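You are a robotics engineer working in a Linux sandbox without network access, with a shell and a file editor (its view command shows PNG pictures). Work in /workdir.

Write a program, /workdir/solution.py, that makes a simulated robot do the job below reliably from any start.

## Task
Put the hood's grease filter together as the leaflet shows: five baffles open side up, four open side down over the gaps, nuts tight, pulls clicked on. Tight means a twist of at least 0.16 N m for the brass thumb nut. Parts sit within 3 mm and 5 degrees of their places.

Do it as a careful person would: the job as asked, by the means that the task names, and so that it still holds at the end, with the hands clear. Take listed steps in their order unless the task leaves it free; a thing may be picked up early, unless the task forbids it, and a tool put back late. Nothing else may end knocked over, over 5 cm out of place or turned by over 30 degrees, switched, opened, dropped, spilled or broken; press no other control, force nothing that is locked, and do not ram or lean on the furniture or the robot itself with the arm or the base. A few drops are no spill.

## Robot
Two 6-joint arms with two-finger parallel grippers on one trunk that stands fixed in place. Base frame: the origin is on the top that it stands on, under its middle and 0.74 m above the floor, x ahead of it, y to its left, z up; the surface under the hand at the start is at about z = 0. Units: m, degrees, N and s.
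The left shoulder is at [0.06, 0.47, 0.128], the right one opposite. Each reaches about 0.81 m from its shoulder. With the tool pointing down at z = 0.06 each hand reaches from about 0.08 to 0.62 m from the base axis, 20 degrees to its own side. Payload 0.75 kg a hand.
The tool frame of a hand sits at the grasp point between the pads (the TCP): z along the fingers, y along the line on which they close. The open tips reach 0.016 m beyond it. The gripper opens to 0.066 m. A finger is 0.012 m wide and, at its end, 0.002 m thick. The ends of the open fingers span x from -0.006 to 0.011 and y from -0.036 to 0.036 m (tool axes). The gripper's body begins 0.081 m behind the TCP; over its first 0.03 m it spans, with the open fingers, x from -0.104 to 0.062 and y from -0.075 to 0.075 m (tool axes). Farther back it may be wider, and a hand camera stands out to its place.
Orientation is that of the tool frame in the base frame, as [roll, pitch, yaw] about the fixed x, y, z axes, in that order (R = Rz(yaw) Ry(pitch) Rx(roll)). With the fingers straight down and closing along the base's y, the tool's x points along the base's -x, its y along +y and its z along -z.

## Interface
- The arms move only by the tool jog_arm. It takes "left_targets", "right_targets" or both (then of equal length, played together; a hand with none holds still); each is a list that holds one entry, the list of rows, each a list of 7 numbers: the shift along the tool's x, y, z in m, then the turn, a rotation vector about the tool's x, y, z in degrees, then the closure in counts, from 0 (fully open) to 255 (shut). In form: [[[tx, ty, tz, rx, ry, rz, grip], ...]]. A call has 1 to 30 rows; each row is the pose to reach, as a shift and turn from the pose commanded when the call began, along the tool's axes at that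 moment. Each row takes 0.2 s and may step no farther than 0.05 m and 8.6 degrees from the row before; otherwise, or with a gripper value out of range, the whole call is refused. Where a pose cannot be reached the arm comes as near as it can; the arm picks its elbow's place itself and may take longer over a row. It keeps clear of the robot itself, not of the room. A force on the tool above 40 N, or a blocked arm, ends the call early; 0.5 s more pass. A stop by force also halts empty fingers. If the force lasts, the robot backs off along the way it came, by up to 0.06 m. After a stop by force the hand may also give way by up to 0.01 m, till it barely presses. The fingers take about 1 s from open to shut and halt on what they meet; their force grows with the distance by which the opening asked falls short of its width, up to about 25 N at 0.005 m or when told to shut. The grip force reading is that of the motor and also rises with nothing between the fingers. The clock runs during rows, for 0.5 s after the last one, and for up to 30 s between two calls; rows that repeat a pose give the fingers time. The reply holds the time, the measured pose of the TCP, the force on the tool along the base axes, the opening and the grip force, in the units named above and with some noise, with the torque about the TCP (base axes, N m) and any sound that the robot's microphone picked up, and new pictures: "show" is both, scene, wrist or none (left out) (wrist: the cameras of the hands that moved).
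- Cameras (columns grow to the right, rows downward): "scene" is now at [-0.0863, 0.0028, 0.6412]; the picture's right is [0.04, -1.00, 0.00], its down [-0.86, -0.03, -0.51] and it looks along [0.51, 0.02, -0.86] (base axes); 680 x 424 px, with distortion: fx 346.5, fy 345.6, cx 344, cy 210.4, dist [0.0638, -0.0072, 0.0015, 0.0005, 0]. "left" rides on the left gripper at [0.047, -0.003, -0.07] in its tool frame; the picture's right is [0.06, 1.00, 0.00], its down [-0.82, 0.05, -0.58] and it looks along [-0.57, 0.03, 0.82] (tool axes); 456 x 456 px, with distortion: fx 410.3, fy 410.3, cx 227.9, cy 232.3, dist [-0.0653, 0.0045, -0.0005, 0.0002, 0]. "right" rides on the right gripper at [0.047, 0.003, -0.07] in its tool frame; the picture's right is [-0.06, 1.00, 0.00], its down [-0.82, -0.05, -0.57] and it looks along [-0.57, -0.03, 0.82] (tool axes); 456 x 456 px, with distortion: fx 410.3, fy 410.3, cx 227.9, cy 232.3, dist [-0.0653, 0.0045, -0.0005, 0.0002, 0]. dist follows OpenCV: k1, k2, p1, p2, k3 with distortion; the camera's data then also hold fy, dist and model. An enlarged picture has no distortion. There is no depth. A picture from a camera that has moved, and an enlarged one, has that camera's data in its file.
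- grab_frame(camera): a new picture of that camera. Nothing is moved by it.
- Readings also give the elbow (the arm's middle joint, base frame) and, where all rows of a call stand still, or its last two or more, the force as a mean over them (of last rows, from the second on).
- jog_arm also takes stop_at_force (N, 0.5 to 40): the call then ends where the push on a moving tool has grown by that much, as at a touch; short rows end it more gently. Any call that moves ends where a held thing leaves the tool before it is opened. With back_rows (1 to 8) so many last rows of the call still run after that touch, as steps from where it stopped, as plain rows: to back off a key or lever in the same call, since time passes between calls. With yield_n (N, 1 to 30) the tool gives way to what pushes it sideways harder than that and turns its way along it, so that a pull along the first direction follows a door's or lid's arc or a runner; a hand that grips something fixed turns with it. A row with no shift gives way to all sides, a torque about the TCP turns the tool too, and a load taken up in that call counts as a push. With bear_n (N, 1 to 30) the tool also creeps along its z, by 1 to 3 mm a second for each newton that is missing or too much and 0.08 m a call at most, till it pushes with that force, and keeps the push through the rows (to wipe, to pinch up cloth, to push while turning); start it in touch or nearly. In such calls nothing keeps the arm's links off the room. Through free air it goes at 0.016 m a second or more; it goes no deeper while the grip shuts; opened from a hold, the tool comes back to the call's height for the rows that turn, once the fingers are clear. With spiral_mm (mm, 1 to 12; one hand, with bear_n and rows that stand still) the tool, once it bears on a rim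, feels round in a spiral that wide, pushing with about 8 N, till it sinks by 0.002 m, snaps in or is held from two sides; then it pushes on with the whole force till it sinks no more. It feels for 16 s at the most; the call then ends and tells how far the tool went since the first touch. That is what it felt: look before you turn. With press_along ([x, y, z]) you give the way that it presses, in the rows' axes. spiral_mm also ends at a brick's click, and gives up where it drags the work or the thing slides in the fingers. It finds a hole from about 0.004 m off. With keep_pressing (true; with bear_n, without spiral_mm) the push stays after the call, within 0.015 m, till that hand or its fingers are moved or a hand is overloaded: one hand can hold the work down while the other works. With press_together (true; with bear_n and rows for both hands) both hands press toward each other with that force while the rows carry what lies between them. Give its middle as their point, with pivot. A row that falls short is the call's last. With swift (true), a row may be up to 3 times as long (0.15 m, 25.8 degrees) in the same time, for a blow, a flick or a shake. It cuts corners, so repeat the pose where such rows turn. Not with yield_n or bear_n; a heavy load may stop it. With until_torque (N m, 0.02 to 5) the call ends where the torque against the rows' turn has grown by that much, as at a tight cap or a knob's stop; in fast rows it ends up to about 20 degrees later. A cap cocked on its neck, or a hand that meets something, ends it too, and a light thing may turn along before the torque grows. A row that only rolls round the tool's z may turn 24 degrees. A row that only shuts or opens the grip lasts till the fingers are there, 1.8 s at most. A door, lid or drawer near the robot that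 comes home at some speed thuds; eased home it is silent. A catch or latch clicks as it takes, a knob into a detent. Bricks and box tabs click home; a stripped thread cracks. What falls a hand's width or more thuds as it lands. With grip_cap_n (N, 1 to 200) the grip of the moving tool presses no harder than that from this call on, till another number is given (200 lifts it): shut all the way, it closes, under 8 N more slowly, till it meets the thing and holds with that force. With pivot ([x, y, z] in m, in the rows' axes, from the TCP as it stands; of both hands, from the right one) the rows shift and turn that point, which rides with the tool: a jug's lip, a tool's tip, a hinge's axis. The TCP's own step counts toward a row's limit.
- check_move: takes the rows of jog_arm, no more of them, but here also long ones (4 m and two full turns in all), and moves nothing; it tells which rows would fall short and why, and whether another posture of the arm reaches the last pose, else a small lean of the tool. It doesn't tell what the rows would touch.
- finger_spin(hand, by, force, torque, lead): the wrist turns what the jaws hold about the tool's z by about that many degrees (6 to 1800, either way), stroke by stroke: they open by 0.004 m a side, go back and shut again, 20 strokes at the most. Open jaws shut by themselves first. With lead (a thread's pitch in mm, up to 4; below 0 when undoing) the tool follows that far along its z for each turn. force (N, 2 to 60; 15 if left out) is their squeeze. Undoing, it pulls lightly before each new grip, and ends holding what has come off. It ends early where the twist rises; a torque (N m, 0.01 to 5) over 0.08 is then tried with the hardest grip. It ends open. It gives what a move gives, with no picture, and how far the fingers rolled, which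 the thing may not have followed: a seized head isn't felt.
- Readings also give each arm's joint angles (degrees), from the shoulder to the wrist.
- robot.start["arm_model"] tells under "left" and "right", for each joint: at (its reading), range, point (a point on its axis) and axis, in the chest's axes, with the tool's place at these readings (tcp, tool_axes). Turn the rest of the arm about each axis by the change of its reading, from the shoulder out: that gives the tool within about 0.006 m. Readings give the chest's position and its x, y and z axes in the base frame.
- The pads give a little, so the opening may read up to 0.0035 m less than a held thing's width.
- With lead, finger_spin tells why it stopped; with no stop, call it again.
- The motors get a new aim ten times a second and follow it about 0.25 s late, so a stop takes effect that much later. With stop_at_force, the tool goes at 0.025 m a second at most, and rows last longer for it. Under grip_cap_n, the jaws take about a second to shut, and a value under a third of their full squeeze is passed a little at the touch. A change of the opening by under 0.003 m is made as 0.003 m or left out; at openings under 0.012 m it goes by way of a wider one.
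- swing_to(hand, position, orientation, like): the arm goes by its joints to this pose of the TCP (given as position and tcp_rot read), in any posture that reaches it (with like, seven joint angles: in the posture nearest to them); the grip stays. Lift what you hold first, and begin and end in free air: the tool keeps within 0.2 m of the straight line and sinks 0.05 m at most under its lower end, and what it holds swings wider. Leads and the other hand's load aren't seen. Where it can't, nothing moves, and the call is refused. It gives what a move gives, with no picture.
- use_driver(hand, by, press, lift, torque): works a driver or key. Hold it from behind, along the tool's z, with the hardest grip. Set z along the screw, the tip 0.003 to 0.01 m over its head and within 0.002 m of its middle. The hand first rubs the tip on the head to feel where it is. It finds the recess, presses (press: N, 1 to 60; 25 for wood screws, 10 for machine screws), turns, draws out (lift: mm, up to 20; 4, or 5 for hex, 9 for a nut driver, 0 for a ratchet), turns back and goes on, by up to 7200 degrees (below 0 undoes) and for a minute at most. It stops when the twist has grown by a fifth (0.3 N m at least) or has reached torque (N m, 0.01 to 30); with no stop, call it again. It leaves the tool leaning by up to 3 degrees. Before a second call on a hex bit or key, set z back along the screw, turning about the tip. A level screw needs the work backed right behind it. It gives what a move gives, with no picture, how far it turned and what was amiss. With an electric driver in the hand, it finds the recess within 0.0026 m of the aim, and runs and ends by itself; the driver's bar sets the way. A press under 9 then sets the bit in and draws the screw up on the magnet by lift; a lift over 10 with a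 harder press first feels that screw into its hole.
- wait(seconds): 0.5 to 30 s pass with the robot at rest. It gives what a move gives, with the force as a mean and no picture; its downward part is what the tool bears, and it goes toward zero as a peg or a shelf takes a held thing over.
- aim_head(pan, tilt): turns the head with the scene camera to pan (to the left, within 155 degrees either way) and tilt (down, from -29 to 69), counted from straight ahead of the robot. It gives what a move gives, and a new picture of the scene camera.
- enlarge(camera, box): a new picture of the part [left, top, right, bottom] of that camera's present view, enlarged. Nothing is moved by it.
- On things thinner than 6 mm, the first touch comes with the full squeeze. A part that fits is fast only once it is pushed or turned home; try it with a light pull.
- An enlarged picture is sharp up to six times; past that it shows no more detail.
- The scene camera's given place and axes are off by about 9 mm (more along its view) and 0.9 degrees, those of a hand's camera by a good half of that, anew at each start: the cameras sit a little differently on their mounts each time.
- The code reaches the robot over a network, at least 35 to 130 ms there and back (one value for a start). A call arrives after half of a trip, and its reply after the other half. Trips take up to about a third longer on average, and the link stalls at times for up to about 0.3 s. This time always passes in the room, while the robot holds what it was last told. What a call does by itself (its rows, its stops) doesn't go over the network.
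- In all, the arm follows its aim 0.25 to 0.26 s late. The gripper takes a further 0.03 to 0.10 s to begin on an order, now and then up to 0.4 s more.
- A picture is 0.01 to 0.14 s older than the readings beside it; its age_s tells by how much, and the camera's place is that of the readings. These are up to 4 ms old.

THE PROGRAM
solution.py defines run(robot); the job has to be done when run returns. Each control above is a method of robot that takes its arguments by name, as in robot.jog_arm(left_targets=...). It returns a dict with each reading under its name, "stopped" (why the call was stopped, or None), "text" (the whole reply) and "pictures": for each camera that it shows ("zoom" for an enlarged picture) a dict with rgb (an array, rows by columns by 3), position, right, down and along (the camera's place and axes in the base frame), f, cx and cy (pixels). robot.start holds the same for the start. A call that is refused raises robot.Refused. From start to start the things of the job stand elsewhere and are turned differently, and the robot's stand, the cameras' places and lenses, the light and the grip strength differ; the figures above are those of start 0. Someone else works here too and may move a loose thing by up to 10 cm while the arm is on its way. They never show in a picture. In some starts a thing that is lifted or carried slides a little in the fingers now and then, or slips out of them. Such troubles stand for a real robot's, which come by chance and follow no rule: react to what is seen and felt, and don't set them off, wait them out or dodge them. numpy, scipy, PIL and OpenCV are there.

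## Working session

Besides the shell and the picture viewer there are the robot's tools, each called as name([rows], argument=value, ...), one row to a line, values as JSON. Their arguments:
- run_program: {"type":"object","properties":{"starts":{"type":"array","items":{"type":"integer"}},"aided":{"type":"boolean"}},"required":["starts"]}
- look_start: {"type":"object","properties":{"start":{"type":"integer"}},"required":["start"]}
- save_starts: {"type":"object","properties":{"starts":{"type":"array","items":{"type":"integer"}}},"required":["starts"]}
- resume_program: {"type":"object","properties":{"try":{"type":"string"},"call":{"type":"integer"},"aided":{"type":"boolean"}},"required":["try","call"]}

Start 0 reads:
time: 0.0
left_position: [0.3448, 0.0727, 0.2176]
left_tcp_rot: [179.3, -0.5, 179.7]
left_force: [-0.4, -0.8, -1.1]
left_ft_torque: [-0.03, -0.04, -0.01]
left_gripper_width: 0.066
left_grip_force: 0.2
left_joint angles: [54.4, 28.9, 0.0, 50.5, 0.0, 101.5, 54.0]
left_elbow: [0.175, 0.31, 0.362]
right_position: [0.2919, -0.2009, 0.3039]
right_tcp_rot: [-179.5, -0.3, -179.8]
right_force: [-0.8, 0.4, 0.3]
right_ft_torque: [0.0, 0.01, 0.0]
right_gripper_width: 0.066
right_grip_force: 0.1
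right_joint angles: [49.3, 1.5, 0.0, 73.6, -0.1, 105.6, 49.1]
right_elbow: [0.104, -0.4188, 0.4261]
chest position: [-0.0, -0.0001, 0.1281]
chest axes: [[1.0, 0.0004, 0.0], [-0.0004, 1.0, 0.0], [0.0, 0.0, 1.0]]
head pan, tilt: [2.2, 59.4]
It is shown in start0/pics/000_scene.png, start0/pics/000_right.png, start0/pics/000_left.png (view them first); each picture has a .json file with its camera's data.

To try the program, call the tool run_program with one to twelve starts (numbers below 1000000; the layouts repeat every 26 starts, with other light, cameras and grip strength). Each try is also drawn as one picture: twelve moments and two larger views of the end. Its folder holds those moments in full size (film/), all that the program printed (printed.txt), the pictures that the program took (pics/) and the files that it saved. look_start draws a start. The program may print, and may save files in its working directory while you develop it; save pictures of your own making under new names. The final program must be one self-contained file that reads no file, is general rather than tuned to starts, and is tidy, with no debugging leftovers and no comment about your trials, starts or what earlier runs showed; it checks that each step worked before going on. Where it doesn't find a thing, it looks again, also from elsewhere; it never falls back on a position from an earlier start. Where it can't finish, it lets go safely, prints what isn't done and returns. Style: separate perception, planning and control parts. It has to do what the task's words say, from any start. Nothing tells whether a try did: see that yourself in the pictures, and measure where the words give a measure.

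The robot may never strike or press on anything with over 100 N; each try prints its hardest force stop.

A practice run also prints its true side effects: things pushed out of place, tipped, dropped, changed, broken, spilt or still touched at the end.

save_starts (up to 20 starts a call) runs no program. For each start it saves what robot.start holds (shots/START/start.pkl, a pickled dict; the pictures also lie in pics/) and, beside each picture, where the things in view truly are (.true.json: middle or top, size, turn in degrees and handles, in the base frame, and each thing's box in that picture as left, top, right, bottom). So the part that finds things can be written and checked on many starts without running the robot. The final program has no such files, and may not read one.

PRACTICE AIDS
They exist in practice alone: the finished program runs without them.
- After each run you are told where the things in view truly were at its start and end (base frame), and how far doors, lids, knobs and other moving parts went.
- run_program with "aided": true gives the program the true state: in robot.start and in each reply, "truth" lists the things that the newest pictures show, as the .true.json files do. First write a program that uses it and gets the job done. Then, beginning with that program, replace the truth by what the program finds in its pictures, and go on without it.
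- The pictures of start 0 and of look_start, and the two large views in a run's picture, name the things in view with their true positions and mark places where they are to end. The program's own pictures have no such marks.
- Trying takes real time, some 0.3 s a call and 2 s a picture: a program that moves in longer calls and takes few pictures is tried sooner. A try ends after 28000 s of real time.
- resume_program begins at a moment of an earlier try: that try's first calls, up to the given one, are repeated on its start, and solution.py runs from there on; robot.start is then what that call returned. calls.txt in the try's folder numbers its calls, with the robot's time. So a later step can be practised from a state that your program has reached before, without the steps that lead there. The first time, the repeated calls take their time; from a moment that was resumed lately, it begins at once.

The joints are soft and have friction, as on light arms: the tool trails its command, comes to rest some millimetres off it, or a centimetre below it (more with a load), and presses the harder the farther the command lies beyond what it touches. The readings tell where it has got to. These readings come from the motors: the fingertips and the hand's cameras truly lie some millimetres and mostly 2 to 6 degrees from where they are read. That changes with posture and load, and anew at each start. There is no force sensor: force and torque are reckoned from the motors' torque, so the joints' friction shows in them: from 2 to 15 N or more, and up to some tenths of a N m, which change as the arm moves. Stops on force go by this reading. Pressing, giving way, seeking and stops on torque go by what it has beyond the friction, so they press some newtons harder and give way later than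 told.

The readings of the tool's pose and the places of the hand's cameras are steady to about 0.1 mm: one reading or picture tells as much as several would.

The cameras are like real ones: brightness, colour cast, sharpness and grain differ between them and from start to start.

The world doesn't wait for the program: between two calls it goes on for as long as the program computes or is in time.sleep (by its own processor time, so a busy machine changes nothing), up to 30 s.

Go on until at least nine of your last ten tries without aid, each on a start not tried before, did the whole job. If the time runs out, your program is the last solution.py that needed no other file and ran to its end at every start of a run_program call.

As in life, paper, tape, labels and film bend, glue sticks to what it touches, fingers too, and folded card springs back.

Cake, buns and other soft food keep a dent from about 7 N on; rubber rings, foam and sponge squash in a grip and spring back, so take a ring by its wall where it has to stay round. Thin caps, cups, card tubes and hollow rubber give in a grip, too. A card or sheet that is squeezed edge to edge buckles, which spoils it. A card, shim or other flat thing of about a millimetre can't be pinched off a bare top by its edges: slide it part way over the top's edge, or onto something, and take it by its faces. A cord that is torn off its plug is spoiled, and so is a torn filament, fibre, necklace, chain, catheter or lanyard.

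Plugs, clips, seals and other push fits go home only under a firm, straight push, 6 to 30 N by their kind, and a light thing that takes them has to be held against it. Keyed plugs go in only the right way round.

```bash
cd /workdir; ls -laR . | head -50; cat start0/pics/*.json; nproc; free -g; python3 -V
```

```text
.:
total 16
drwxr-xr-x  4 agent agent 4096 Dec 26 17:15 .
drwxr-xr-x 22 root  root  4096 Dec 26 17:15 ..
drwxr-xr-x  2 agent agent 4096 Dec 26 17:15 pics
drwxr-xr-x  3 agent agent 4096 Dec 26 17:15 start0

./pics:
total 8
drwxr-xr-x 2 agent agent 4096 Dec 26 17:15 .
drwxr-xr-x 4 agent agent 4096 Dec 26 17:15 ..

./start0:
total 12
drwxr-xr-x 3 agent agent 4096 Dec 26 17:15 .
drwxr-xr-x 4 agent agent 4096 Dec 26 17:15 ..
drwxr-xr-x 2 agent agent 4096 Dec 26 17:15 pics

./start0/pics:
total 924
drwxr-xr-x 2 agent agent   4096 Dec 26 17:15 .
drwxr-xr-x 3 agent agent   4096 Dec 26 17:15 ..
-rw-r--r-- 1 agent agent    275 Jan  1  1970 000_left.json
-rw-r--r-- 1 agent agent 305905 Jan  1  1970 000_left.png
-rw-r--r-- 1 agent agent    278 Jan  1  1970 000_right.json
-rw-r--r-- 1 agent agent 251902 Jan  1  1970 000_right.png
-rw-r--r-- 1 agent agent    276 Jan  1  1970 000_scene.json
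-rw-r--r-- 1 agent agent 362333 Jan  1  1970 000_scene.png
{"position": [0.2979, 0.0698, 0.2877], "right": [-0.0539, 0.9985, 0.0113], "down": [0.8227, 0.038, 0.5673], "along": [0.566, 0.0399, -0.8234], "f": 410.3, "cx": 227.9, "cy": 232.3, "fy": 410.3, "dist": [-0.0653, 0.0045, -0.0005, 0.0002, 0], "model": "radial", "age_s": 0.107}{"position": [0.2454, -0.1975, 0.3742], "right": [0.0567, 0.9983, -0.0105], "down": [0.821, -0.0406, 0.5694], "along": [0.5681, -0.0409, -0.822], "f": 410.3, "cx": 227.9, "cy": 232.3, "fy": 410.3, "dist": [-0.0653, 0.0045, -0.0005, 0.0002, 0], "model": "radial", "age_s": 0.121}{"position": [-0.0863, 0.0028, 0.6412], "right": [0.0387, -0.9993, 0.0], "down": [-0.8605, -0.0333, -0.5084], "along": [0.508, 0.0197, -0.8611], "f": 346.5, "cx": 344.0, "cy": 210.4, "fy": 345.6, "dist": [0.0638, -0.0072, 0.0015, 0.0005, 0], "model": "radial", "age_s": 0.106}2
               total        used        free      shared  buff/cache   available
Mem:               3           0           3           0           0           3
Swap:              0           0           0
Python 3.13.15
```

View /workdir/start0/pics/000_scene.png

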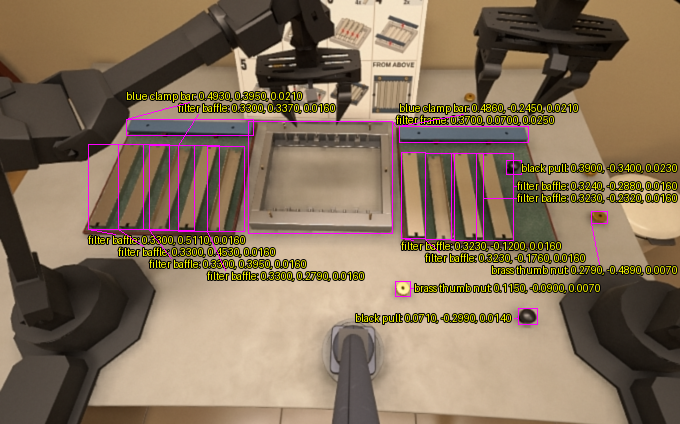

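View /workdir/start0/pics/000_right.png

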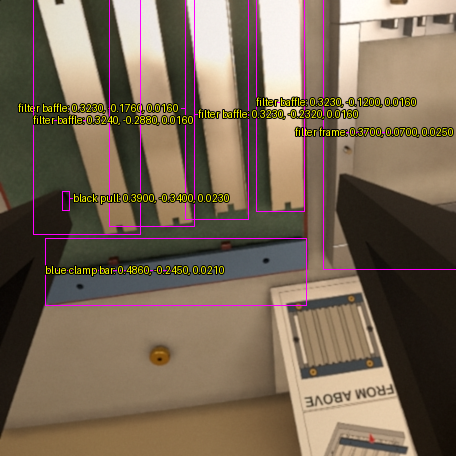

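View /workdir/start0/pics/000_left.png

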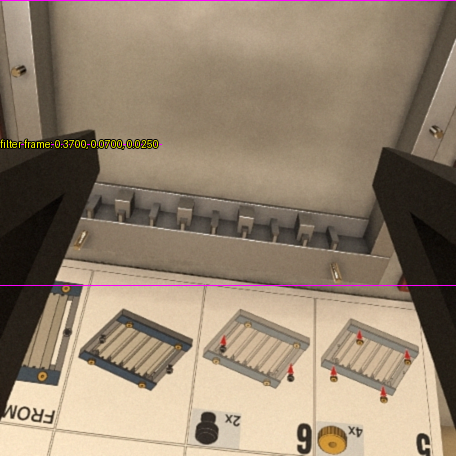

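save_starts(starts=[0,1,2,3,4,5,6,7,8,9,10,11,12])

```text
shots/0: start.pkl, pics/000_scene.true.json, pics/000_right.true.json, pics/000_left.true.json
shots/1: start.pkl, pics/000_scene.true.json, pics/000_right.true.json, pics/000_left.true.json
shots/2: start.pkl, pics/000_scene.true.json, pics/000_right.true.json, pics/000_left.true.json
shots/3: start.pkl, pics/000_scene.true.json, pics/000_right.true.json, pics/000_left.true.json
shots/4: start.pkl, pics/000_scene.true.json, pics/000_right.true.json, pics/000_left.true.json
shots/5: start.pkl, pics/000_scene.true.json, pics/000_right.true.json, pics/000_left.true.json
shots/6: start.pkl, pics/000_scene.true.json, pics/000_right.true.json, pics/000_left.true.json
shots/7: start.pkl, pics/000_scene.true.json, pics/000_right.true.json, pics/000_left.true.json
shots/8: start.pkl, pics/000_scene.true.json, pics/000_right.true.json, pics/000_left.true.json
shots/9: start.pkl, pics/000_scene.true.json, pics/000_right.true.json, pics/000_left.true.json
shots/10: start.pkl, pics/000_scene.true.json, pics/000_right.true.json, pics/000_left.true.json
shots/11: start.pkl, pics/000_scene.true.json, pics/000_right.true.json, pics/000_left.true.json
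shots/12: start.pkl, pics/000_scene.true.json, pics/000_right.true.json, pics/000_left.true.json
```

look_start(start=1)

```text
time: 0.0
left_position: [0.3965, 0.471, 0.2763]
left_tcp_rot: [-180.0, -0.7, -179.9]
left_force: [-0.3, -0.2, 0.6]
left_ft_torque: [-0.03, 0.0, 0.0]
left_gripper_width: 0.066
left_grip_force: 0.0
left_joint angles: [-0.2, -3.2, 0.0, 84.5, 0.0, 99.4, -0.1]
left_elbow: [0.102, 0.4698, 0.4311]
right_position: [0.3047, -0.3656, 0.2816]
right_tcp_rot: [-179.6, -0.5, -179.9]
right_force: [-0.3, -0.6, -0.6]
right_ft_torque: [-0.02, 0.02, 0.0]
right_gripper_width: 0.066
right_grip_force: 0.0
right_joint angles: [23.2, -16.5, 0.0, 97.1, -0.1, 100.0, 23.0]
right_elbow: [0.035, -0.481, 0.4331]
chest position: [0.0001, 0.0002, 0.128]
chest axes: [[1.0, 0.0004, 0.0], [-0.0004, 1.0, 0.0], [0.0, 0.0, 1.0]]
head pan, tilt: [-17.7, 45.7]
pictures: runs/002_start1/pics/000_scene.png, runs/002_start1/pics/000_right.png, runs/002_start1/pics/000_left.png
```

```bash
cd /workdir; ls -R shots/0 runs; cat shots/0/pics/000_scene.true.json; echo; python3 -c "
import pickle
d=pickle.load(open('shots/0/start.pkl','rb'))
for k,v in d.items():
    if k=='pictures':
        for c,p in v.items(): print(c,{a:(b if a!='rgb' else b.shape) for a,b in p.items()})
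    else: print(k,':',v)
"
```

```text
runs:
002_start1

runs/002_start1:
pics

runs/002_start1/pics:
000_left.json
000_left.png
000_right.json
000_right.png
000_scene.json
000_scene.png

shots/0:
pics
start.pkl

shots/0/pics:
000_left.json
000_left.png
000_left.true.json
000_right.json
000_right.png
000_right.true.json
000_scene.json
000_scene.png
000_scene.true.json
{"time_s": 0.0, "things": [{"name": "filter frame", "centre": [0.37, 0.07, 0.025], "size": [0.288, 0.272, 0.049], "yaw": -90.0, "tilt": 0, "foot_top_z": [0.0, 0.049], "box": [248, 121, 392, 233]}, {"name": "filter baffle", "centre": [0.33, 0.511, 0.016], "size": [0.032, 0.21, 0.014], "yaw": 90.0, "tilt": 180, "foot_top_z": [0.009, 0.023], "box": [88, 144, 143, 229]}, {"name": "filter baffle", "centre": [0.33, 0.453, 0.016], "size": [0.032, 0.21, 0.014], "yaw": 90.0, "tilt": 180, "foot_top_z": [0.009, 0.023], "box": [118, 144, 169, 229]}, {"name": "filter baffle", "centre": [0.33, 0.395, 0.016], "size": [0.032, 0.21, 0.014], "yaw": -90.0, "tilt": 0, "foot_top_z": [0.009, 0.023], "box": [149, 145, 194, 230]}, {"name": "filter baffle", "centre": [0.33, 0.337, 0.016], "size": [0.032, 0.21, 0.014], "yaw": 90.0, "tilt": 180, "foot_top_z": [0.009, 0.023], "box": [178, 145, 219, 231]}, {"name": "filter baffle", "centre": [0.33, 0.279, 0.016], "size": [0.032, 0.21, 0.014], "yaw": -90.0, "tilt": 0, "foot_top_z": [0.009, 0.023], "box": [207, 146, 244, 231]}, {"name": "filter baffle", "centre": [0.323, -0.12, 0.016], "size": [0.032, 0.21, 0.014], "yaw": 90.0, "tilt": 180, "foot_top_z": [0.009, 0.023], "box": [401, 152, 425, 238]}, {"name": "filter baffle", "centre": [0.323, -0.176, 0.016], "size": [0.032, 0.21, 0.014], "yaw": -90.0, "tilt": 0, "foot_top_z": [0.009, 0.023], "box": [425, 153, 454, 239]}, {"name": "filter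 baffle", "centre": [0.323, -0.232, 0.016], "size": [0.032, 0.21, 0.014], "yaw": 90.0, "tilt": 180, "foot_top_z": [0.009, 0.023], "box": [451, 153, 483, 240]}, {"name": "filter baffle", "centre": [0.324, -0.288, 0.016], "size": [0.032, 0.21, 0.014], "yaw": 90.0, "tilt": 180, "foot_top_z": [0.009, 0.023], "box": [476, 153, 513, 240]}, {"name": "blue clamp bar", "centre": [0.493, 0.395, 0.021], "size": [0.288, 0.036, 0.006], "yaw": -90.0, "tilt": 0, "foot_top_z": [0.018, 0.024], "box": [126, 119, 253, 135]}, {"name": "blue clamp bar", "centre": [0.486, -0.245, 0.021], "size": [0.288, 0.036, 0.006], "yaw": -90.0, "tilt": 0, "foot_top_z": [0.018, 0.024], "box": [399, 126, 528, 142]}, {"name": "black pull", "centre": [0.39, -0.34, 0.023], "size": [0.024, 0.023, 0.028], "yaw": 90.0, "tilt": 0, "foot_top_z": [0.009, 0.037], "box": [506, 160, 521, 174]}, {"name": "black pull", "centre": [0.071, -0.299, 0.014], "size": [0.024, 0.023, 0.028], "yaw": -29.0, "tilt": 0, "foot_top_z": [0.0, 0.028], "box": [518, 308, 537, 324]}, {"name": "brass thumb nut", "centre": [0.279, -0.489, 0.007], "size": [0.026, 0.026, 0.013], "yaw": -25.0, "tilt": 0, "foot_top_z": [0.0, 0.013], "box": [591, 211, 607, 223]}, {"name": "brass thumb nut", "centre": [0.115, -0.09, 0.007], "size": [0.026, 0.026, 0.013], "yaw": -2.0, "tilt": 0, "foot_top_z": [0.0, 0.013], "box": [395, 281, 410, 296]}]}
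stopped : None
text : time: 0.0
left_position: [0.3448, 0.0727, 0.2176]
left_tcp_rot: [179.3, -0.5, 179.7]
left_force: [-0.4, -0.8, -1.1]
left_ft_torque: [-0.03, -0.04, -0.01]
left_gripper_width: 0.066
left_grip_force: 0.2
left_joint angles: [54.4, 28.9, 0.0, 50.5, 0.0, 101.5, 54.0]
left_elbow: [0.175, 0.31, 0.362]
right_position: [0.2919, -0.2009, 0.3039]
right_tcp_rot: [-179.5, -0.3, -179.8]
right_force: [-0.8, 0.4, 0.3]
right_ft_torque: [0.0, 0.01, 0.0]
right_gripper_width: 0.066
right_grip_force: 0.1
right_joint angles: [49.3, 1.5, 0.0, 73.6, -0.1, 105.6, 49.1]
right_elbow: [0.104, -0.4188, 0.4261]
chest position: [-0.0, -0.0001, 0.1281]
chest axes: [[1.0, 0.0004, 0.0], [-0.0004, 1.0, 0.0], [0.0, 0.0, 1.0]]
head pan, tilt: [2.2, 59.4]
time : 0.0
left_position : [0.3448, 0.0727, 0.2176]
left_tcp_rot : [179.3, -0.5, 179.7]
left_force : [-0.4, -0.8, -1.1]
left_ft_torque : [-0.03, -0.04, -0.01]
left_gripper_width : 0.066
left_grip_force : 0.2
left_joint angles : [54.4, 28.9, 0.0, 50.5, 0.0, 101.5, 54.0]
left_elbow : [0.175, 0.31, 0.362]
right_position : [0.2919, -0.2009, 0.3039]
right_tcp_rot : [-179.5, -0.3, -179.8]
right_force : [-0.8, 0.4, 0.3]
right_ft_torque : [0.0, 0.01, 0.0]
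right_gripper_width : 0.066
right_grip_force : 0.1
right_joint angles : [49.3, 1.5, 0.0, 73.6, -0.1, 105.6, 49.1]
right_elbow : [0.104, -0.4188, 0.4261]
chest position : [-0.0, -0.0001, 0.1281]
chest axes : [[1.0, 0.0004, 0.0], [-0.0004, 1.0, 0.0], [0.0, 0.0, 1.0]]
head pan, tilt : [2.2, 59.4]
scene {'position': array([-0.0863,  0.0028,  0.6412]), 'right': array([ 0.0387, -0.9993,  0.    ]), 'down': array([-0.8605, -0.0333, -0.5084]), 'along': array([ 0.508 ,  0.0197, -0.8611]), 'f': 346.5, 'cx': 344.0, 'cy': 210.4, 'fy': 345.6, 'dist': array([ 0.0638, -0.0072,  0.0015,  0.0005,  0.    ]), 'model': 'radial', 'age_s': 0.106, 'rgb': (424, 680, 3)}
right {'position': array([ 0.2454, -0.1975,  0.3742]), 'right': array([ 0.0567,  0.9983, -0.0105]), 'down': array([ 0.821 , -0.0406,  0.5694]), 'along': array([ 0.5681, -0.0409, -0.822 ]), 'f': 410.3, 'cx': 227.9, 'cy': 232.3, 'fy': 410.3, 'dist': array([-0.0653,  0.0045, -0.0005,  0.0002,  0.    ]), 'model': 'radial', 'age_s': 0.121, 'rgb': (456, 456, 3)}
left {'position': array([0.2979, 0.0698, 0.2877]), 'right': array([-0.0539,  0.9985,  0.0113]), 'down': array([0.8227, 0.038 , 0.5673]), 'along': array([ 0.566 ,  0.0399, -0.8234]), 'f': 410.3, 'cx': 227.9, 'cy': 232.3, 'fy': 410.3, 'dist': array([-0.0653,  0.0045, -0.0005,  0.0002,  0.    ]), 'model': 'radial', 'age_s': 0.107, 'rgb': (456, 456, 3)}
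arm_model : {'left': {'at': [54.39, 28.86, 0.0, 50.53, 0.03, 101.49, 53.99], 'range': [[-175.0, 175.0], [-104.0, 70.0], [0.0, 0.0], [2.0, 178.0], [-175.0, 175.0], [-105.0, 126.0], [-175.0, 175.0]], 'point': [[0.06, 0.47, -0.048], [0.06, 0.47, 0.0], [0.06, 0.47, 0.0], [0.1747, 0.3099, 0.234], [0.2892, 0.1501, 0.2708], [0.3464, 0.0702, 0.2893], [0.3454, 0.0714, 0.1845]], 'axis': [[0.0, 0.0, -1.0], [0.813, 0.5823, 0.0], [0.0, 0.0, 0.0], [0.813, 0.5823, 0.0], [-0.5724, 0.7991, -0.1841], [0.813, 0.5823, -0.0005], [0.0094, -0.0122, 0.9999]], 'slides': [False, False, False, False, False, False, False], 'tcp': [0.3446, 0.0726, 0.0895], 'tool_axes': [[-0.9999, 0.0061, 0.0086], [0.0062, 0.9999, 0.0122], [-0.0086, 0.0122, -0.9999]]}, 'right': {'at': [49.32, 1.51, 0.0, 73.58, -0.06, 105.55, 49.1], 'range': [[-175.0, 175.0], [-104.0, 70.0], [0.0, 0.0], [2.0, 178.0], [-175.0, 175.0], [-105.0, 126.0], [-175.0, 175.0]], 'point': [[0.06, -0.47, -0.048], [0.06, -0.47, 0.0], [0.06, -0.47, 0.0], [0.104, -0.4189, 0.2984], [0.2299, -0.2723, 0.3498], [0.2929, -0.199, 0.3756], [0.2923, -0.2, 0.2708]], 'axis': [[0.0, 0.0, 1.0], [-0.7583, 0.6519, 0.0], [0.0, 0.0, 0.0], [-0.7583, 0.6519, 0.0], [0.6299, 0.7328, 0.2574], [-0.7581, 0.6521, -0.001], [-0.0065, -0.0091, -0.9999]], 'slides': [False, False, False, False, False, False, False], 'tcp': [0.2917, -0.2009, 0.1759], 'tool_axes': [[-1.0, -0.0027, 0.0058], [-0.0027, 1.0, -0.0091], [-0.0057, -0.0091, -0.9999]]}}
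```

View /workdir/runs/002_start1/pics/000_scene.png

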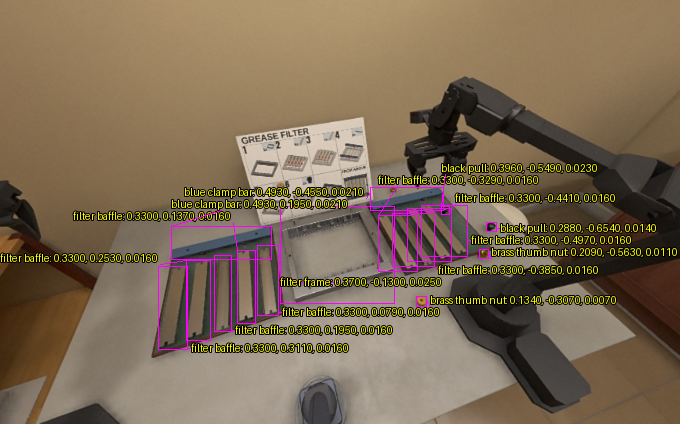

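save_starts(starts=[13,14,15,16,17,18,19,20,21,22,23,24,25])

```text
shots/13: start.pkl, pics/000_scene.true.json, pics/000_right.true.json, pics/000_left.true.json
shots/14: start.pkl, pics/000_scene.true.json, pics/000_right.true.json, pics/000_left.true.json
shots/15: start.pkl, pics/000_scene.true.json, pics/000_right.true.json, pics/000_left.true.json
shots/16: start.pkl, pics/000_scene.true.json, pics/000_right.true.json, pics/000_left.true.json
shots/17: start.pkl, pics/000_scene.true.json, pics/000_right.true.json, pics/000_left.true.json
shots/18: start.pkl, pics/000_scene.true.json, pics/000_right.true.json, pics/000_left.true.json
shots/19: start.pkl, pics/000_scene.true.json, pics/000_right.true.json, pics/000_left.true.json
shots/20: start.pkl, pics/000_scene.true.json, pics/000_right.true.json, pics/000_left.true.json
shots/21: start.pkl, pics/000_scene.true.json, pics/000_right.true.json, pics/000_left.true.json
shots/22: start.pkl, pics/000_scene.true.json, pics/000_right.true.json, pics/000_left.true.json
shots/23: start.pkl, pics/000_scene.true.json, pics/000_right.true.json, pics/000_left.true.json
shots/24: start.pkl, pics/000_scene.true.json, pics/000_right.true.json, pics/000_left.true.json
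shots/25: start.pkl, pics/000_scene.true.json, pics/000_right.true.json, pics/000_left.true.json
```

```bash
cd /workdir; mkdir -p dev; cat > dev/summ.py <<'E'
import json,pickle,glob
for s in range(26):
    d=pickle.load(open(f'shots/{s}/start.pkl','rb'))
    T={}
    for c in ['scene','left','right']:
        for t in json.load(open(f'shots/{s}/pics/000_{c}.true.json'))['things']:
            T[(t['name'],tuple(t['centre']))]=t
    print('==',s,'head',d['head pan, tilt'],'L',d['left_position'],d['left_tcp_rot'],'R',d['right_position'],d['right_tcp_rot'], d['scene']['position'])
    by={}
    for (n,c),t in T.items(): by.setdefault(n,[]).append((*c,t['yaw'],t['tilt']))
    for n,v in by.items():
        if n=='filter baffle': print('  ',n,len(v),[(a[0],a[1],int(a[3]),int(a[4])) for a in v])
        else: print('  ',n,v)
E
python3 dev/summ.py
```

```text
Traceback (most recent call last):
  File "/workdir/dev/summ.py", line 8, in <module>
    print('==',s,'head',d['head pan, tilt'],'L',d['left_position'],d['left_tcp_rot'],'R',d['right_position'],d['right_tcp_rot'], d['scene']['position'])
                                                                                                                                 ~^^^^^^^^^
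KeyError: 'scene'
```

```bash
cd /workdir; sed -i "s/d\['scene'\]\['position'\]/d['pictures']['scene']['position']/" dev/summ.py; python3 dev/summ.py
```

```text
== 0 head [2.2, 59.4] L [0.3448, 0.0727, 0.2176] [179.3, -0.5, 179.7] R [0.2919, -0.2009, 0.3039] [-179.5, -0.3, -179.8] [-0.0863  0.0028  0.6412]
   filter frame [(0.37, 0.07, 0.025, -90.0, 0)]
   filter baffle 9 [(0.33, 0.511, 90, 180), (0.33, 0.453, 90, 180), (0.33, 0.395, -90, 0), (0.33, 0.337, 90, 180), (0.33, 0.279, -90, 0), (0.323, -0.12, 90, 180), (0.323, -0.176, -90, 0), (0.323, -0.232, 90, 180), (0.324, -0.288, 90, 180)]
   blue clamp bar [(0.493, 0.395, 0.021, -90.0, 0), (0.486, -0.245, 0.021, -90.0, 0)]
   black pull [(0.39, -0.34, 0.023, 90.0, 0), (0.071, -0.299, 0.014, -29.0, 0)]
   brass thumb nut [(0.279, -0.489, 0.007, -25.0, 0), (0.115, -0.09, 0.007, -2.0, 0)]
== 1 head [-17.7, 45.7] L [0.3965, 0.471, 0.2763] [-180.0, -0.7, -179.9] R [0.3047, -0.3656, 0.2816] [-179.6, -0.5, -179.9] [-0.0746 -0.0272  0.6608]
   filter frame [(0.37, -0.13, 0.025, -90.0, 0)]
   filter baffle 9 [(0.33, 0.311, 90, 180), (0.33, 0.253, 90, 180), (0.33, 0.195, -90, 0), (0.33, 0.137, 90, 180), (0.33, 0.079, -90, 0), (0.33, -0.329, 90, 180), (0.33, -0.385, -90, 0), (0.33, -0.441, 90, 180), (0.33, -0.497, 90, 180)]
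   blue clamp bar [(0.493, 0.195, 0.021, -90.0, 0), (0.493, -0.455, 0.021, -90.0, 0)]
   black pull [(0.396, -0.549, 0.023, 90.0, 0), (0.288, -0.654, 0.014, 52.0, 0)]
   brass thumb nut [(0.209, -0.563, 0.011, 142.0, 56), (0.134, -0.307, 0.007, -162.0, 0)]
== 2 head [2.9, 59.4] L [0.3448, 0.0722, 0.2178] [179.3, -0.6, 179.7] R [0.2927, -0.1982, 0.3079] [-179.6, -0.5, -179.7] [-0.0863  0.0037  0.6412]
   filter frame [(0.37, 0.07, 0.025, -90.0, 0)]
   filter baffle 9 [(0.33, 0.511, 90, 180), (0.33, 0.453, 90, 180), (0.33, 0.395, -90, 0), (0.33, 0.337, 90, 180), (0.33, 0.279, -90, 0), (0.33, -0.129, 90, 180), (0.092, -0.199, 0, 0), (0.33, -0.241, 90, 180), (0.33, -0.297, 90, 180)]
   blue clamp bar [(0.493, 0.395, 0.021, -90.0, 0), (0.493, -0.255, 0.021, -90.0, 0)]
   black pull [(0.396, -0.349, 0.023, 90.0, 0), (0.293, -0.383, 0.023, -72.0, 0)]
   brass thumb nut [(0.61, -0.249, 0.007, 144.0, 0), (0.225, -0.437, 0.007, 141.0, 0)]
== 3 head [-2.1, 54.4] L [0.3357, 0.1071, 0.2176] [179.2, -0.6, 179.7] R [0.365, -0.2016, 0.2185] [-179.4, -0.6, -179.7] [-0.0799 -0.0029  0.648 ]
   filter frame [(0.382, 0.069, 0.025, -89.0, 0)]
   filter baffle 9 [(0.33, 0.511, 90, 180), (0.33, 0.453, 90, 180), (0.33, 0.395, -90, 0), (0.33, 0.337, 90, 180), (0.33, 0.279, -90, 0), (0.33, -0.129, 90, 180), (0.33, -0.185, -90, 0), (0.33, -0.241, 90, 180), (0.33, -0.297, 90, 180)]
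   blue clamp bar [(0.493, 0.395, 0.021, -90.0, 0), (0.493, -0.255, 0.021, -90.0, 0)]
   black pull [(0.396, -0.349, 0.023, 90.0, 0), (0.561, -0.337, 0.014, -159.0, 0)]
   brass thumb nut [(0.225, -0.396, 0.016, 157.0, 0), (0.41, -0.459, 0.007, 110.0, 0)]
== 4 head [-9.0, 60.5] L [0.3955, 0.4697, 0.2032] [179.9, -0.8, 179.7] R [0.2761, -0.3145, 0.3498] [-179.5, -0.6, -179.9] [-0.0885 -0.0113  0.6398]
   filter frame [(0.33, -0.037, 0.025, -88.0, 0)]
   filter baffle 9 [(0.28, 0.411, 90, 180), (0.28, 0.353, 90, 180), (0.28, 0.295, -90, 0), (0.28, 0.237, 90, 180), (0.28, 0.179, -90, 0), (0.28, -0.229, 90, 180), (0.28, -0.285, -90, 0), (0.28, -0.341, 90, 180), (0.28, -0.397, 90, 180)]
   blue clamp bar [(0.443, 0.295, 0.021, -90.0, 0), (0.443, -0.355, 0.021, -90.0, 0)]
   black pull [(0.346, -0.449, 0.023, 90.0, 0), (0.518, -0.315, 0.014, 8.0, 0)]
   brass thumb nut [(0.24, -0.57, 0.007, -103.0, 0), (0.383, -0.6, 0.007, 169.0, 0)]
== 5 head [2.4, 64.0] L [0.3508, 0.0365, 0.2171] [179.2, -0.5, 179.7] R [0.353, -0.3134, 0.2406] [-179.6, -0.7, -179.8] [-0.0925  0.0028  0.6356]
   filter frame [(0.378, 0.078, 0.025, -93.0, 0)]
   filter baffle 9 [(0.33, 0.511, 90, 180), (0.33, 0.453, 90, 180), (0.33, 0.395, -90, 0), (0.33, 0.337, 90, 180), (0.33, 0.279, -90, 0), (0.33, -0.129, 90, 180), (0.33, -0.185, -90, 0), (0.33, -0.241, 90, 180), (0.33, -0.297, 90, 180)]
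   blue clamp bar [(0.493, 0.395, 0.021, -90.0, 0), (0.493, -0.255, 0.021, -90.0, 0)]
   black pull [(0.396, -0.349, 0.023, 90.0, 0), (0.434, -0.502, 0.014, -106.0, 0)]
   brass thumb nut [(0.172, -0.076, 0.007, 177.0, 0), (0.169, -0.34, 0.007, -90.0, 0)]
== 6 head [-4.8, 57.4] L [0.3444, 0.073, 0.2179] [179.3, -0.5, 179.7] R [0.3386, -0.2445, 0.2556] [-179.5, -0.6, -179.8] [-0.0837 -0.0065  0.644 ]
   filter frame [(0.37, 0.07, 0.025, -90.0, 0)]
   filter baffle 9 [(0.33, 0.511, 90, 180), (0.33, 0.453, 90, 180), (0.33, 0.395, -90, 0), (0.33, 0.337, 90, 180), (0.33, 0.279, -90, 0), (0.33, -0.129, 90, 180), (0.33, -0.185, -90, 0), (0.33, -0.241, 90, 180), (0.33, -0.297, 90, 180)]
   blue clamp bar [(0.493, 0.395, 0.021, -90.0, 0), (0.493, -0.255, 0.021, -90.0, 0)]
   black pull [(0.396, -0.349, 0.023, 90.0, 0), (0.064, -0.308, 0.014, 31.0, 0)]
   brass thumb nut [(0.4, -0.487, 0.007, -45.0, 0), (0.579, -0.403, 0.007, 178.0, 0)]
== 7 head [-8.8, 45.2] L [0.2879, -0.0031, 0.2165] [179.1, -0.4, 179.7] R [0.2922, -0.2998, 0.3291] [-179.5, -0.5, -179.9] [-0.0708 -0.0139  0.6617]
   filter frame [(0.37, 0.02, 0.025, -90.0, 0)]
   filter baffle 9 [(0.33, 0.461, 90, 180), (0.33, 0.403, 90, 180), (0.33, 0.345, -90, 0), (0.33, 0.287, 90, 180), (0.33, 0.229, -90, 0), (0.33, -0.179, 90, 180), (0.33, -0.235, -90, 0), (0.33, -0.291, 90, 180), (0.33, -0.347, 90, 180)]
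   blue clamp bar [(0.493, 0.345, 0.021, -90.0, 0), (0.493, -0.305, 0.021, -90.0, 0)]
   black pull [(0.396, -0.399, 0.023, 90.0, 0), (0.504, -0.501, 0.014, -176.0, 0)]
   brass thumb nut [(0.342, -0.452, 0.016, -50.0, 0), (0.31, -0.532, 0.007, -86.0, 0)]
== 8 head [-3.0, 50.7] L [0.336, 0.1056, 0.2419] [179.3, -0.6, 179.7] R [0.3179, -0.1528, 0.2455] [-179.3, -0.5, -179.7] [-0.0756 -0.0044  0.6534]
   filter frame [(0.379, 0.064, 0.025, -90.0, 0)]
   filter baffle 9 [(0.33, 0.511, 90, 180), (0.33, 0.453, 90, 180), (0.33, 0.395, -90, 0), (0.33, 0.337, 90, 180), (0.33, 0.279, -90, 0), (0.33, -0.129, 90, 180), (0.129, -0.193, 159, 0), (0.33, -0.241, 90, 180), (0.33, -0.297, 90, 180)]
   blue clamp bar [(0.493, 0.395, 0.021, -90.0, 0), (0.493, -0.255, 0.021, -90.0, 0)]
   black pull [(0.396, -0.349, 0.023, 90.0, 0), (0.363, -0.463, 0.014, -69.0, 0)]
   brass thumb nut [(0.258, -0.477, 0.007, -21.0, 0), (0.506, -0.464, 0.007, 153.0, 0)]
== 9 head [-11.0, 60.7] L [0.3964, 0.4697, 0.2917] [179.9, -0.8, 179.8] R [0.3303, -0.441, 0.2954] [-179.8, -0.7, -179.9] [-0.0892 -0.0137  0.6396]
   filter frame [(0.37, -0.13, 0.025, -90.0, 0)]
   filter baffle 9 [(0.33, 0.311, 90, 180), (0.33, 0.253, 90, 180), (0.388, 0.438, -74, 0), (0.33, 0.137, 90, 180), (0.33, 0.079, -90, 0), (0.33, -0.329, 90, 180), (0.33, -0.385, -90, 0), (0.33, -0.441, 90, 180), (0.33, -0.497, 90, 180)]
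   blue clamp bar [(0.493, 0.195, 0.021, -90.0, 0), (0.493, -0.455, 0.021, -90.0, 0)]
   black pull [(0.396, -0.549, 0.023, 90.0, 0), (0.583, -0.656, 0.014, 51.0, 0)]
   brass thumb nut [(0.068, -0.316, 0.007, -50.0, 0), (0.393, -0.651, 0.007, -87.0, 0)]
== 10 head [5.8, 52.1] L [0.285, 0.0408, 0.2616] [179.0, -0.5, 179.7] R [0.2903, -0.2012, 0.2762] [-179.5, -0.5, -179.8] [-0.0776  0.0083  0.6513]
   filter frame [(0.37, 0.07, 0.025, -90.0, 0)]
   filter baffle 9 [(0.33, 0.511, 90, 180), (0.33, 0.453, 90, 180), (0.33, 0.395, -90, 0), (0.33, 0.337, 90, 180), (0.33, 0.279, -90, 0), (0.33, -0.129, 90, 180), (0.161, -0.218, 179, 0), (0.33, -0.241, 90, 180), (0.33, -0.297, 90, 180)]
   blue clamp bar [(0.493, 0.395, 0.021, -90.0, 0), (0.493, -0.255, 0.021, -90.0, 0)]
   black pull [(0.396, -0.349, 0.023, 90.0, 0), (0.195, -0.351, 0.012, 90.0, 90)]
   brass thumb nut [(0.437, -0.511, 0.007, -163.0, 0), (0.297, -0.436, 0.007, -47.0, 0)]
== 11 head [-3.5, 58.0] L [0.2878, 0.015, 0.2166] [179.0, -0.4, 179.7] R [0.2694, -0.2286, 0.3235] [-179.5, -0.6, -179.8] [-0.0845 -0.0046  0.6431]
   filter frame [(0.37, 0.07, 0.025, -90.0, 0)]
   filter baffle 9 [(0.33, 0.511, 90, 180), (0.33, 0.453, 90, 180), (0.33, 0.395, -90, 0), (0.33, 0.337, 90, 180), (0.33, 0.279, -90, 0), (0.33, -0.129, 90, 180), (0.29, -0.178, 92, 0), (0.33, -0.241, 90, 180), (0.33, -0.297, 90, 180)]
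   blue clamp bar [(0.493, 0.395, 0.021, -90.0, 0), (0.493, -0.255, 0.021, -90.0, 0)]
   black pull [(0.396, -0.349, 0.023, 90.0, 0), (0.377, -0.452, 0.014, -122.0, 0)]
   brass thumb nut [(0.626, -0.342, 0.007, 49.0, 0), (0.166, -0.347, 0.007, -5.0, 0)]
== 12 head [1.0, 57.8] L [0.3484, 0.0538, 0.217] [179.3, -0.5, 179.7] R [0.2959, -0.1928, 0.2644] [-179.5, -0.5, -179.7] [-0.0842  0.0012  0.6433]
   filter frame [(0.37, 0.07, 0.025, -90.0, 0)]
   filter baffle 9 [(0.33, 0.511, 90, 180), (0.33, 0.453, 90, 180), (0.33, 0.395, -90, 0), (0.33, 0.337, 90, 180), (0.33, 0.279, -90, 0), (0.33, -0.129, 90, 180), (0.33, -0.185, -90, 0), (0.33, -0.241, 90, 180), (0.33, -0.297, 90, 180)]
   blue clamp bar [(0.493, 0.395, 0.021, -90.0, 0), (0.493, -0.255, 0.021, -90.0, 0)]
   black pull [(0.396, -0.349, 0.023, 90.0, 0), (0.266, -0.469, 0.014, -161.0, 180)]
   brass thumb nut [(0.306, -0.511, 0.007, -143.0, 0), (0.156, -0.368, 0.007, -98.0, 0)]
== 13 head [-7.9, 60.3] L [0.3961, 0.4712, 0.2502] [179.9, -0.8, 180.0] R [0.3536, -0.4561, 0.2556] [180.0, -0.6, -179.9] [-0.088  -0.01    0.6401]
   filter frame [(0.373, -0.018, 0.025, -91.0, 0)]
   filter baffle 9 [(0.33, 0.411, 90, 180), (0.33, 0.353, 90, 180), (0.33, 0.295, -90, 0), (0.33, 0.237, 90, 180), (0.33, 0.179, -90, 0), (0.33, -0.229, 90, 180), (0.33, -0.285, -90, 0), (0.33, -0.341, 90, 180), (0.33, -0.397, 90, 180)]
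   blue clamp bar [(0.493, 0.295, 0.021, -90.0, 0), (0.493, -0.355, 0.021, -90.0, 0)]
   black pull [(0.396, -0.449, 0.023, 90.0, 0), (0.393, -0.49, 0.023, -87.0, 0)]
   brass thumb nut [(0.201, -0.544, 0.007, -176.0, 0), (0.064, -0.292, 0.007, -1.0, 0)]
== 14 head [-1.8, 67.1] L [0.3477, 0.0571, 0.2171] [179.3, -0.5, 179.7] R [0.3683, -0.1957, 0.2186] [-179.4, -0.6, -179.8] [-0.097  -0.002   0.6321]
   filter frame [(0.37, 0.07, 0.025, -90.0, 0)]
   filter baffle 9 [(0.33, 0.511, 90, 180), (0.33, 0.453, 90, 180), (0.33, 0.395, -90, 0), (0.33, 0.337, 90, 180), (0.33, 0.279, -90, 0), (0.33, -0.129, 90, 180), (0.33, -0.185, -90, 0), (0.33, -0.241, 90, 180), (0.33, -0.297, 90, 180)]
   blue clamp bar [(0.493, 0.395, 0.021, -90.0, 0), (0.493, -0.255, 0.021, -90.0, 0)]
   black pull [(0.396, -0.349, 0.023, 90.0, 0), (0.481, -0.479, 0.014, 27.0, 0)]
   brass thumb nut [(0.378, -0.478, 0.007, -102.0, 0), (0.209, -0.402, 0.011, 149.0, 55)]
== 15 head [5.6, 61.1] L [0.3502, 0.0386, 0.217] [179.2, -0.6, 179.7] R [0.3957, -0.47, 0.2095] [-179.8, -0.7, -179.8] [-0.0888  0.007   0.6391]
   filter frame [(0.37, 0.07, 0.025, -90.0, 0)]
   filter baffle 9 [(0.33, 0.511, 90, 180), (0.33, 0.453, 90, 180), (0.33, 0.395, -90, 0), (0.33, 0.337, 90, 180), (0.33, 0.279, -90, 0), (0.33, -0.129, 90, 180), (0.33, -0.185, -90, 0), (0.33, -0.241, 90, 180), (0.33, -0.297, 90, 180)]
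   blue clamp bar [(0.493, 0.395, 0.021, -90.0, 0), (0.493, -0.255, 0.021, -90.0, 0)]
   black pull [(0.396, -0.349, 0.023, 90.0, 0), (0.174, -0.419, 0.014, -137.0, 0)]
   brass thumb nut [(0.324, -0.476, 0.007, -154.0, 0), (0.588, -0.377, 0.007, -35.0, 0)]
== 16 head [7.7, 59.7] L [0.3737, 0.6516, 0.2065] [-179.2, -1.5, -179.7] R [0.2928, -0.1969, 0.2842] [-179.6, -0.6, -179.7] [-0.0873  0.0097  0.6409]
   filter frame [(0.37, 0.07, 0.025, -90.0, 0)]
   filter baffle 9 [(0.33, 0.511, 90, 180), (0.33, 0.453, 90, 180), (0.33, 0.395, -90, 0), (0.33, 0.337, 90, 180), (0.33, 0.279, -90, 0), (0.33, -0.129, 90, 180), (0.33, -0.185, -90, 0), (0.33, -0.241, 90, 180), (0.33, -0.297, 90, 180)]
   blue clamp bar [(0.493, 0.395, 0.021, -90.0, 0), (0.493, -0.255, 0.021, -90.0, 0)]
   black pull [(0.396, -0.349, 0.023, 90.0, 0), (0.218, -0.435, 0.014, -166.0, 0)]
   brass thumb nut [(0.429, -0.462, 0.007, 131.0, 0), (0.317, -0.36, 0.016, -175.0, 0)]
== 17 head [2.9, 60.7] L [0.3489, 0.0517, 0.2171] [179.2, -0.6, 179.7] R [0.3203, -0.2683, 0.2426] [-179.5, -0.6, -179.9] [-0.0879  0.0037  0.6396]
   filter frame [(0.37, 0.07, 0.025, -90.0, 0)]
   filter baffle 9 [(0.33, 0.511, 90, 180), (0.33, 0.453, 90, 180), (0.33, 0.395, -90, 0), (0.33, 0.337, 90, 180), (0.33, 0.279, -90, 0), (0.33, -0.129, 90, 180), (0.33, -0.185, -90, 0), (0.33, -0.241, 90, 180), (0.33, -0.297, 90, 180)]
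   blue clamp bar [(0.493, 0.395, 0.021, -90.0, 0), (0.493, -0.255, 0.021, -90.0, 0)]
   black pull [(0.396, -0.349, 0.023, 90.0, 0), (0.303, -0.373, 0.023, -90.0, 0)]
   brass thumb nut [(0.101, -0.074, 0.007, -67.0, 0), (0.046, -0.284, 0.007, 121.0, 0)]
== 18 head [1.8, 54.0] L [0.2874, 0.0273, 0.2597] [179.1, -0.5, 179.8] R [0.4408, -0.3296, 0.2189] [-179.6, -0.6, -179.8] [-0.0794  0.0026  0.6486]
   filter frame [(0.377, 0.076, 0.025, -87.0, 0)]
   filter baffle 9 [(0.33, 0.511, 90, 180), (0.33, 0.453, 90, 180), (0.33, 0.395, -90, 0), (0.33, 0.337, 90, 180), (0.33, 0.279, -90, 0), (0.33, -0.129, 90, 180), (0.33, -0.185, -90, 0), (0.33, -0.241, 90, 180), (0.33, -0.297, 90, 180)]
   blue clamp bar [(0.493, 0.395, 0.021, -90.0, 0), (0.493, -0.255, 0.021, -90.0, 0)]
   black pull [(0.396, -0.349, 0.023, 90.0, 0), (0.318, -0.467, 0.014, -104.0, 0)]
   brass thumb nut [(0.438, -0.452, 0.007, -147.0, 0), (0.331, -0.343, 0.016, -90.0, 0)]
== 19 head [11.0, 56.1] L [0.3418, 0.0872, 0.244] [179.2, -0.6, 179.7] R [0.3484, -0.2285, 0.2192] [-179.7, -0.7, -179.8] [-0.0834  0.0148  0.6455]
   filter frame [(0.37, 0.07, 0.025, -90.0, 0)]
   filter baffle 9 [(0.33, 0.511, 90, 180), (0.33, 0.453, 90, 180), (0.33, 0.395, -90, 0), (0.33, 0.337, 90, 180), (0.33, 0.279, -90, 0), (0.33, -0.129, 90, 180), (0.33, -0.185, -90, 0), (0.33, -0.241, 90, 180), (0.33, -0.297, 90, 180)]
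   blue clamp bar [(0.493, 0.395, 0.021, -90.0, 0), (0.493, -0.255, 0.021, -90.0, 0)]
   black pull [(0.396, -0.349, 0.023, 90.0, 0), (0.453, -0.48, 0.014, 67.0, 0)]
   brass thumb nut [(0.066, -0.156, 0.007, 77.0, 0), (0.662, -0.251, 0.007, 161.0, 0)]
== 20 head [6.6, 64.5] L [0.3419, 0.085, 0.2178] [179.3, -0.5, 179.6] R [0.3686, -0.1958, 0.2183] [-179.4, -0.6, -179.7] [-0.0936  0.0075  0.635 ]
   filter frame [(0.379, 0.072, 0.025, -93.0, 0)]
   filter baffle 9 [(0.33, 0.511, 90, 180), (0.33, 0.453, 90, 180), (0.33, 0.395, -90, 0), (0.33, 0.337, 90, 180), (0.33, 0.279, -90, 0), (0.33, -0.129, 90, 180), (0.095, -0.148, 174, 0), (0.33, -0.241, 90, 180), (0.33, -0.297, 90, 180)]
   blue clamp bar [(0.493, 0.395, 0.021, -90.0, 0), (0.493, -0.255, 0.021, -90.0, 0)]
   black pull [(0.396, -0.349, 0.023, 90.0, 0), (0.063, -0.341, 0.014, 148.0, 0)]
   brass thumb nut [(0.307, -0.44, 0.007, -106.0, 0), (0.432, -0.51, 0.007, -155.0, 0)]
== 21 head [0.4, 52.4] L [0.287, 0.0217, 0.2175] [179.1, -0.4, 179.7] R [0.4208, -0.3269, 0.2191] [-179.8, -0.8, -179.9] [-7.750e-02  5.000e-04  6.507e-01]
   filter frame [(0.371, 0.078, 0.025, -90.0, 0)]
   filter baffle 9 [(0.33, 0.511, 90, 180), (0.33, 0.453, 90, 180), (0.33, 0.395, -90, 0), (0.33, 0.337, 90, 180), (0.585, 0.416, -172, 0), (0.325, -0.115, 90, 180), (0.325, -0.171, -90, 0), (0.325, -0.227, 90, 180), (0.325, -0.283, 90, 180)]
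   blue clamp bar [(0.493, 0.395, 0.021, -90.0, 0), (0.488, -0.242, 0.021, -90.0, 0)]
   black pull [(0.391, -0.335, 0.023, 90.0, 0), (0.212, -0.434, 0.014, 166.0, 180)]
   brass thumb nut [(0.248, -0.449, 0.007, -87.0, 0), (0.261, -0.508, 0.007, 34.0, 0)]
== 22 head [-10.2, 62.4] L [0.3953, 0.471, 0.203] [180.0, -0.8, 180.0] R [0.3077, -0.3546, 0.3427] [-179.8, -0.5, -180.0] [-0.0913 -0.0124  0.6375]
   filter frame [(0.375, -0.125, 0.025, -89.0, 0)]
   filter baffle 9 [(0.33, 0.311, 90, 180), (0.33, 0.253, 90, 180), (0.607, 0.24, 21, 0), (0.33, 0.137, 90, 180), (0.33, 0.079, -90, 0), (0.33, -0.329, 90, 180), (0.33, -0.385, -90, 0), (0.33, -0.441, 90, 180), (0.33, -0.497, 90, 180)]
   blue clamp bar [(0.493, 0.195, 0.021, -90.0, 0), (0.493, -0.455, 0.021, -90.0, 0)]
   black pull [(0.396, -0.549, 0.023, 90.0, 0), (0.445, -0.665, 0.014, 173.0, 0)]
   brass thumb nut [(0.274, -0.583, 0.016, -170.0, 0), (0.15, -0.613, 0.007, 31.0, 0)]
== 23 head [-2.3, 60.7] L [0.3462, 0.0659, 0.217] [179.2, -0.6, 179.8] R [0.3804, -0.3503, 0.292] [-179.6, -0.8, -179.9] [-0.088  -0.0029  0.6396]
   filter frame [(0.325, 0.007, 0.025, -89.0, 0)]
   filter baffle 9 [(0.28, 0.461, 90, 180), (0.28, 0.403, 90, 180), (0.28, 0.345, -90, 0), (0.28, 0.287, 90, 180), (0.28, 0.229, -90, 0), (0.28, -0.179, 90, 180), (0.28, -0.235, -90, 0), (0.28, -0.291, 90, 180), (0.28, -0.347, 90, 180)]
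   blue clamp bar [(0.443, 0.345, 0.021, -90.0, 0), (0.443, -0.305, 0.021, -90.0, 0)]
   black pull [(0.346, -0.399, 0.023, 90.0, 0), (0.516, -0.357, 0.014, -55.0, 0)]
   brass thumb nut [(0.357, -0.551, 0.007, -165.0, 0), (0.468, -0.558, 0.007, -97.0, 0)]
== 24 head [-0.7, 62.4] L [0.3513, 0.0347, 0.2165] [179.1, -0.6, 179.8] R [0.3571, -0.2919, 0.2822] [-179.5, -0.7, 180.0] [-0.0903 -0.0008  0.6375]
   filter frame [(0.37, 0.02, 0.025, -90.0, 0)]
   filter baffle 9 [(0.33, 0.461, 90, 180), (0.33, 0.403, 90, 180), (0.33, 0.345, -90, 0), (0.33, 0.287, 90, 180), (0.33, 0.229, -90, 0), (0.33, -0.179, 90, 180), (0.33, -0.235, -90, 0), (0.33, -0.291, 90, 180), (0.33, -0.347, 90, 180)]
   blue clamp bar [(0.493, 0.345, 0.021, -90.0, 0), (0.493, -0.305, 0.021, -90.0, 0)]
   black pull [(0.396, -0.399, 0.023, 90.0, 0), (0.58, -0.232, 0.014, 164.0, 0)]
   brass thumb nut [(0.182, -0.471, 0.007, 59.0, 0), (0.296, -0.448, 0.016, 7.0, 0)]
== 25 head [4.4, 59.2] L [0.2843, 0.0466, 0.2695] [179.2, -0.4, 179.7] R [0.3404, -0.2421, 0.2518] [-179.4, -0.6, -179.8] [-0.0862  0.0057  0.6415]
   filter frame [(0.386, 0.059, 0.025, -90.0, 0)]
   filter baffle 9 [(0.33, 0.511, 90, 180), (0.33, 0.453, 90, 180), (0.33, 0.395, -90, 0), (0.33, 0.337, 90, 180), (0.33, 0.279, -90, 0), (0.33, -0.129, 90, 180), (0.33, -0.185, -90, 0), (0.33, -0.241, 90, 180), (0.33, -0.297, 90, 180)]
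   blue clamp bar [(0.493, 0.395, 0.021, -90.0, 0), (0.493, -0.255, 0.021, -90.0, 0)]
   black pull [(0.396, -0.349, 0.023, 90.0, 0), (0.598, -0.261, 0.014, -133.0, 0)]
   brass thumb nut [(0.354, -0.465, 0.007, -34.0, 0), (0.101, -0.108, 0.007, 72.0, 0)]
```

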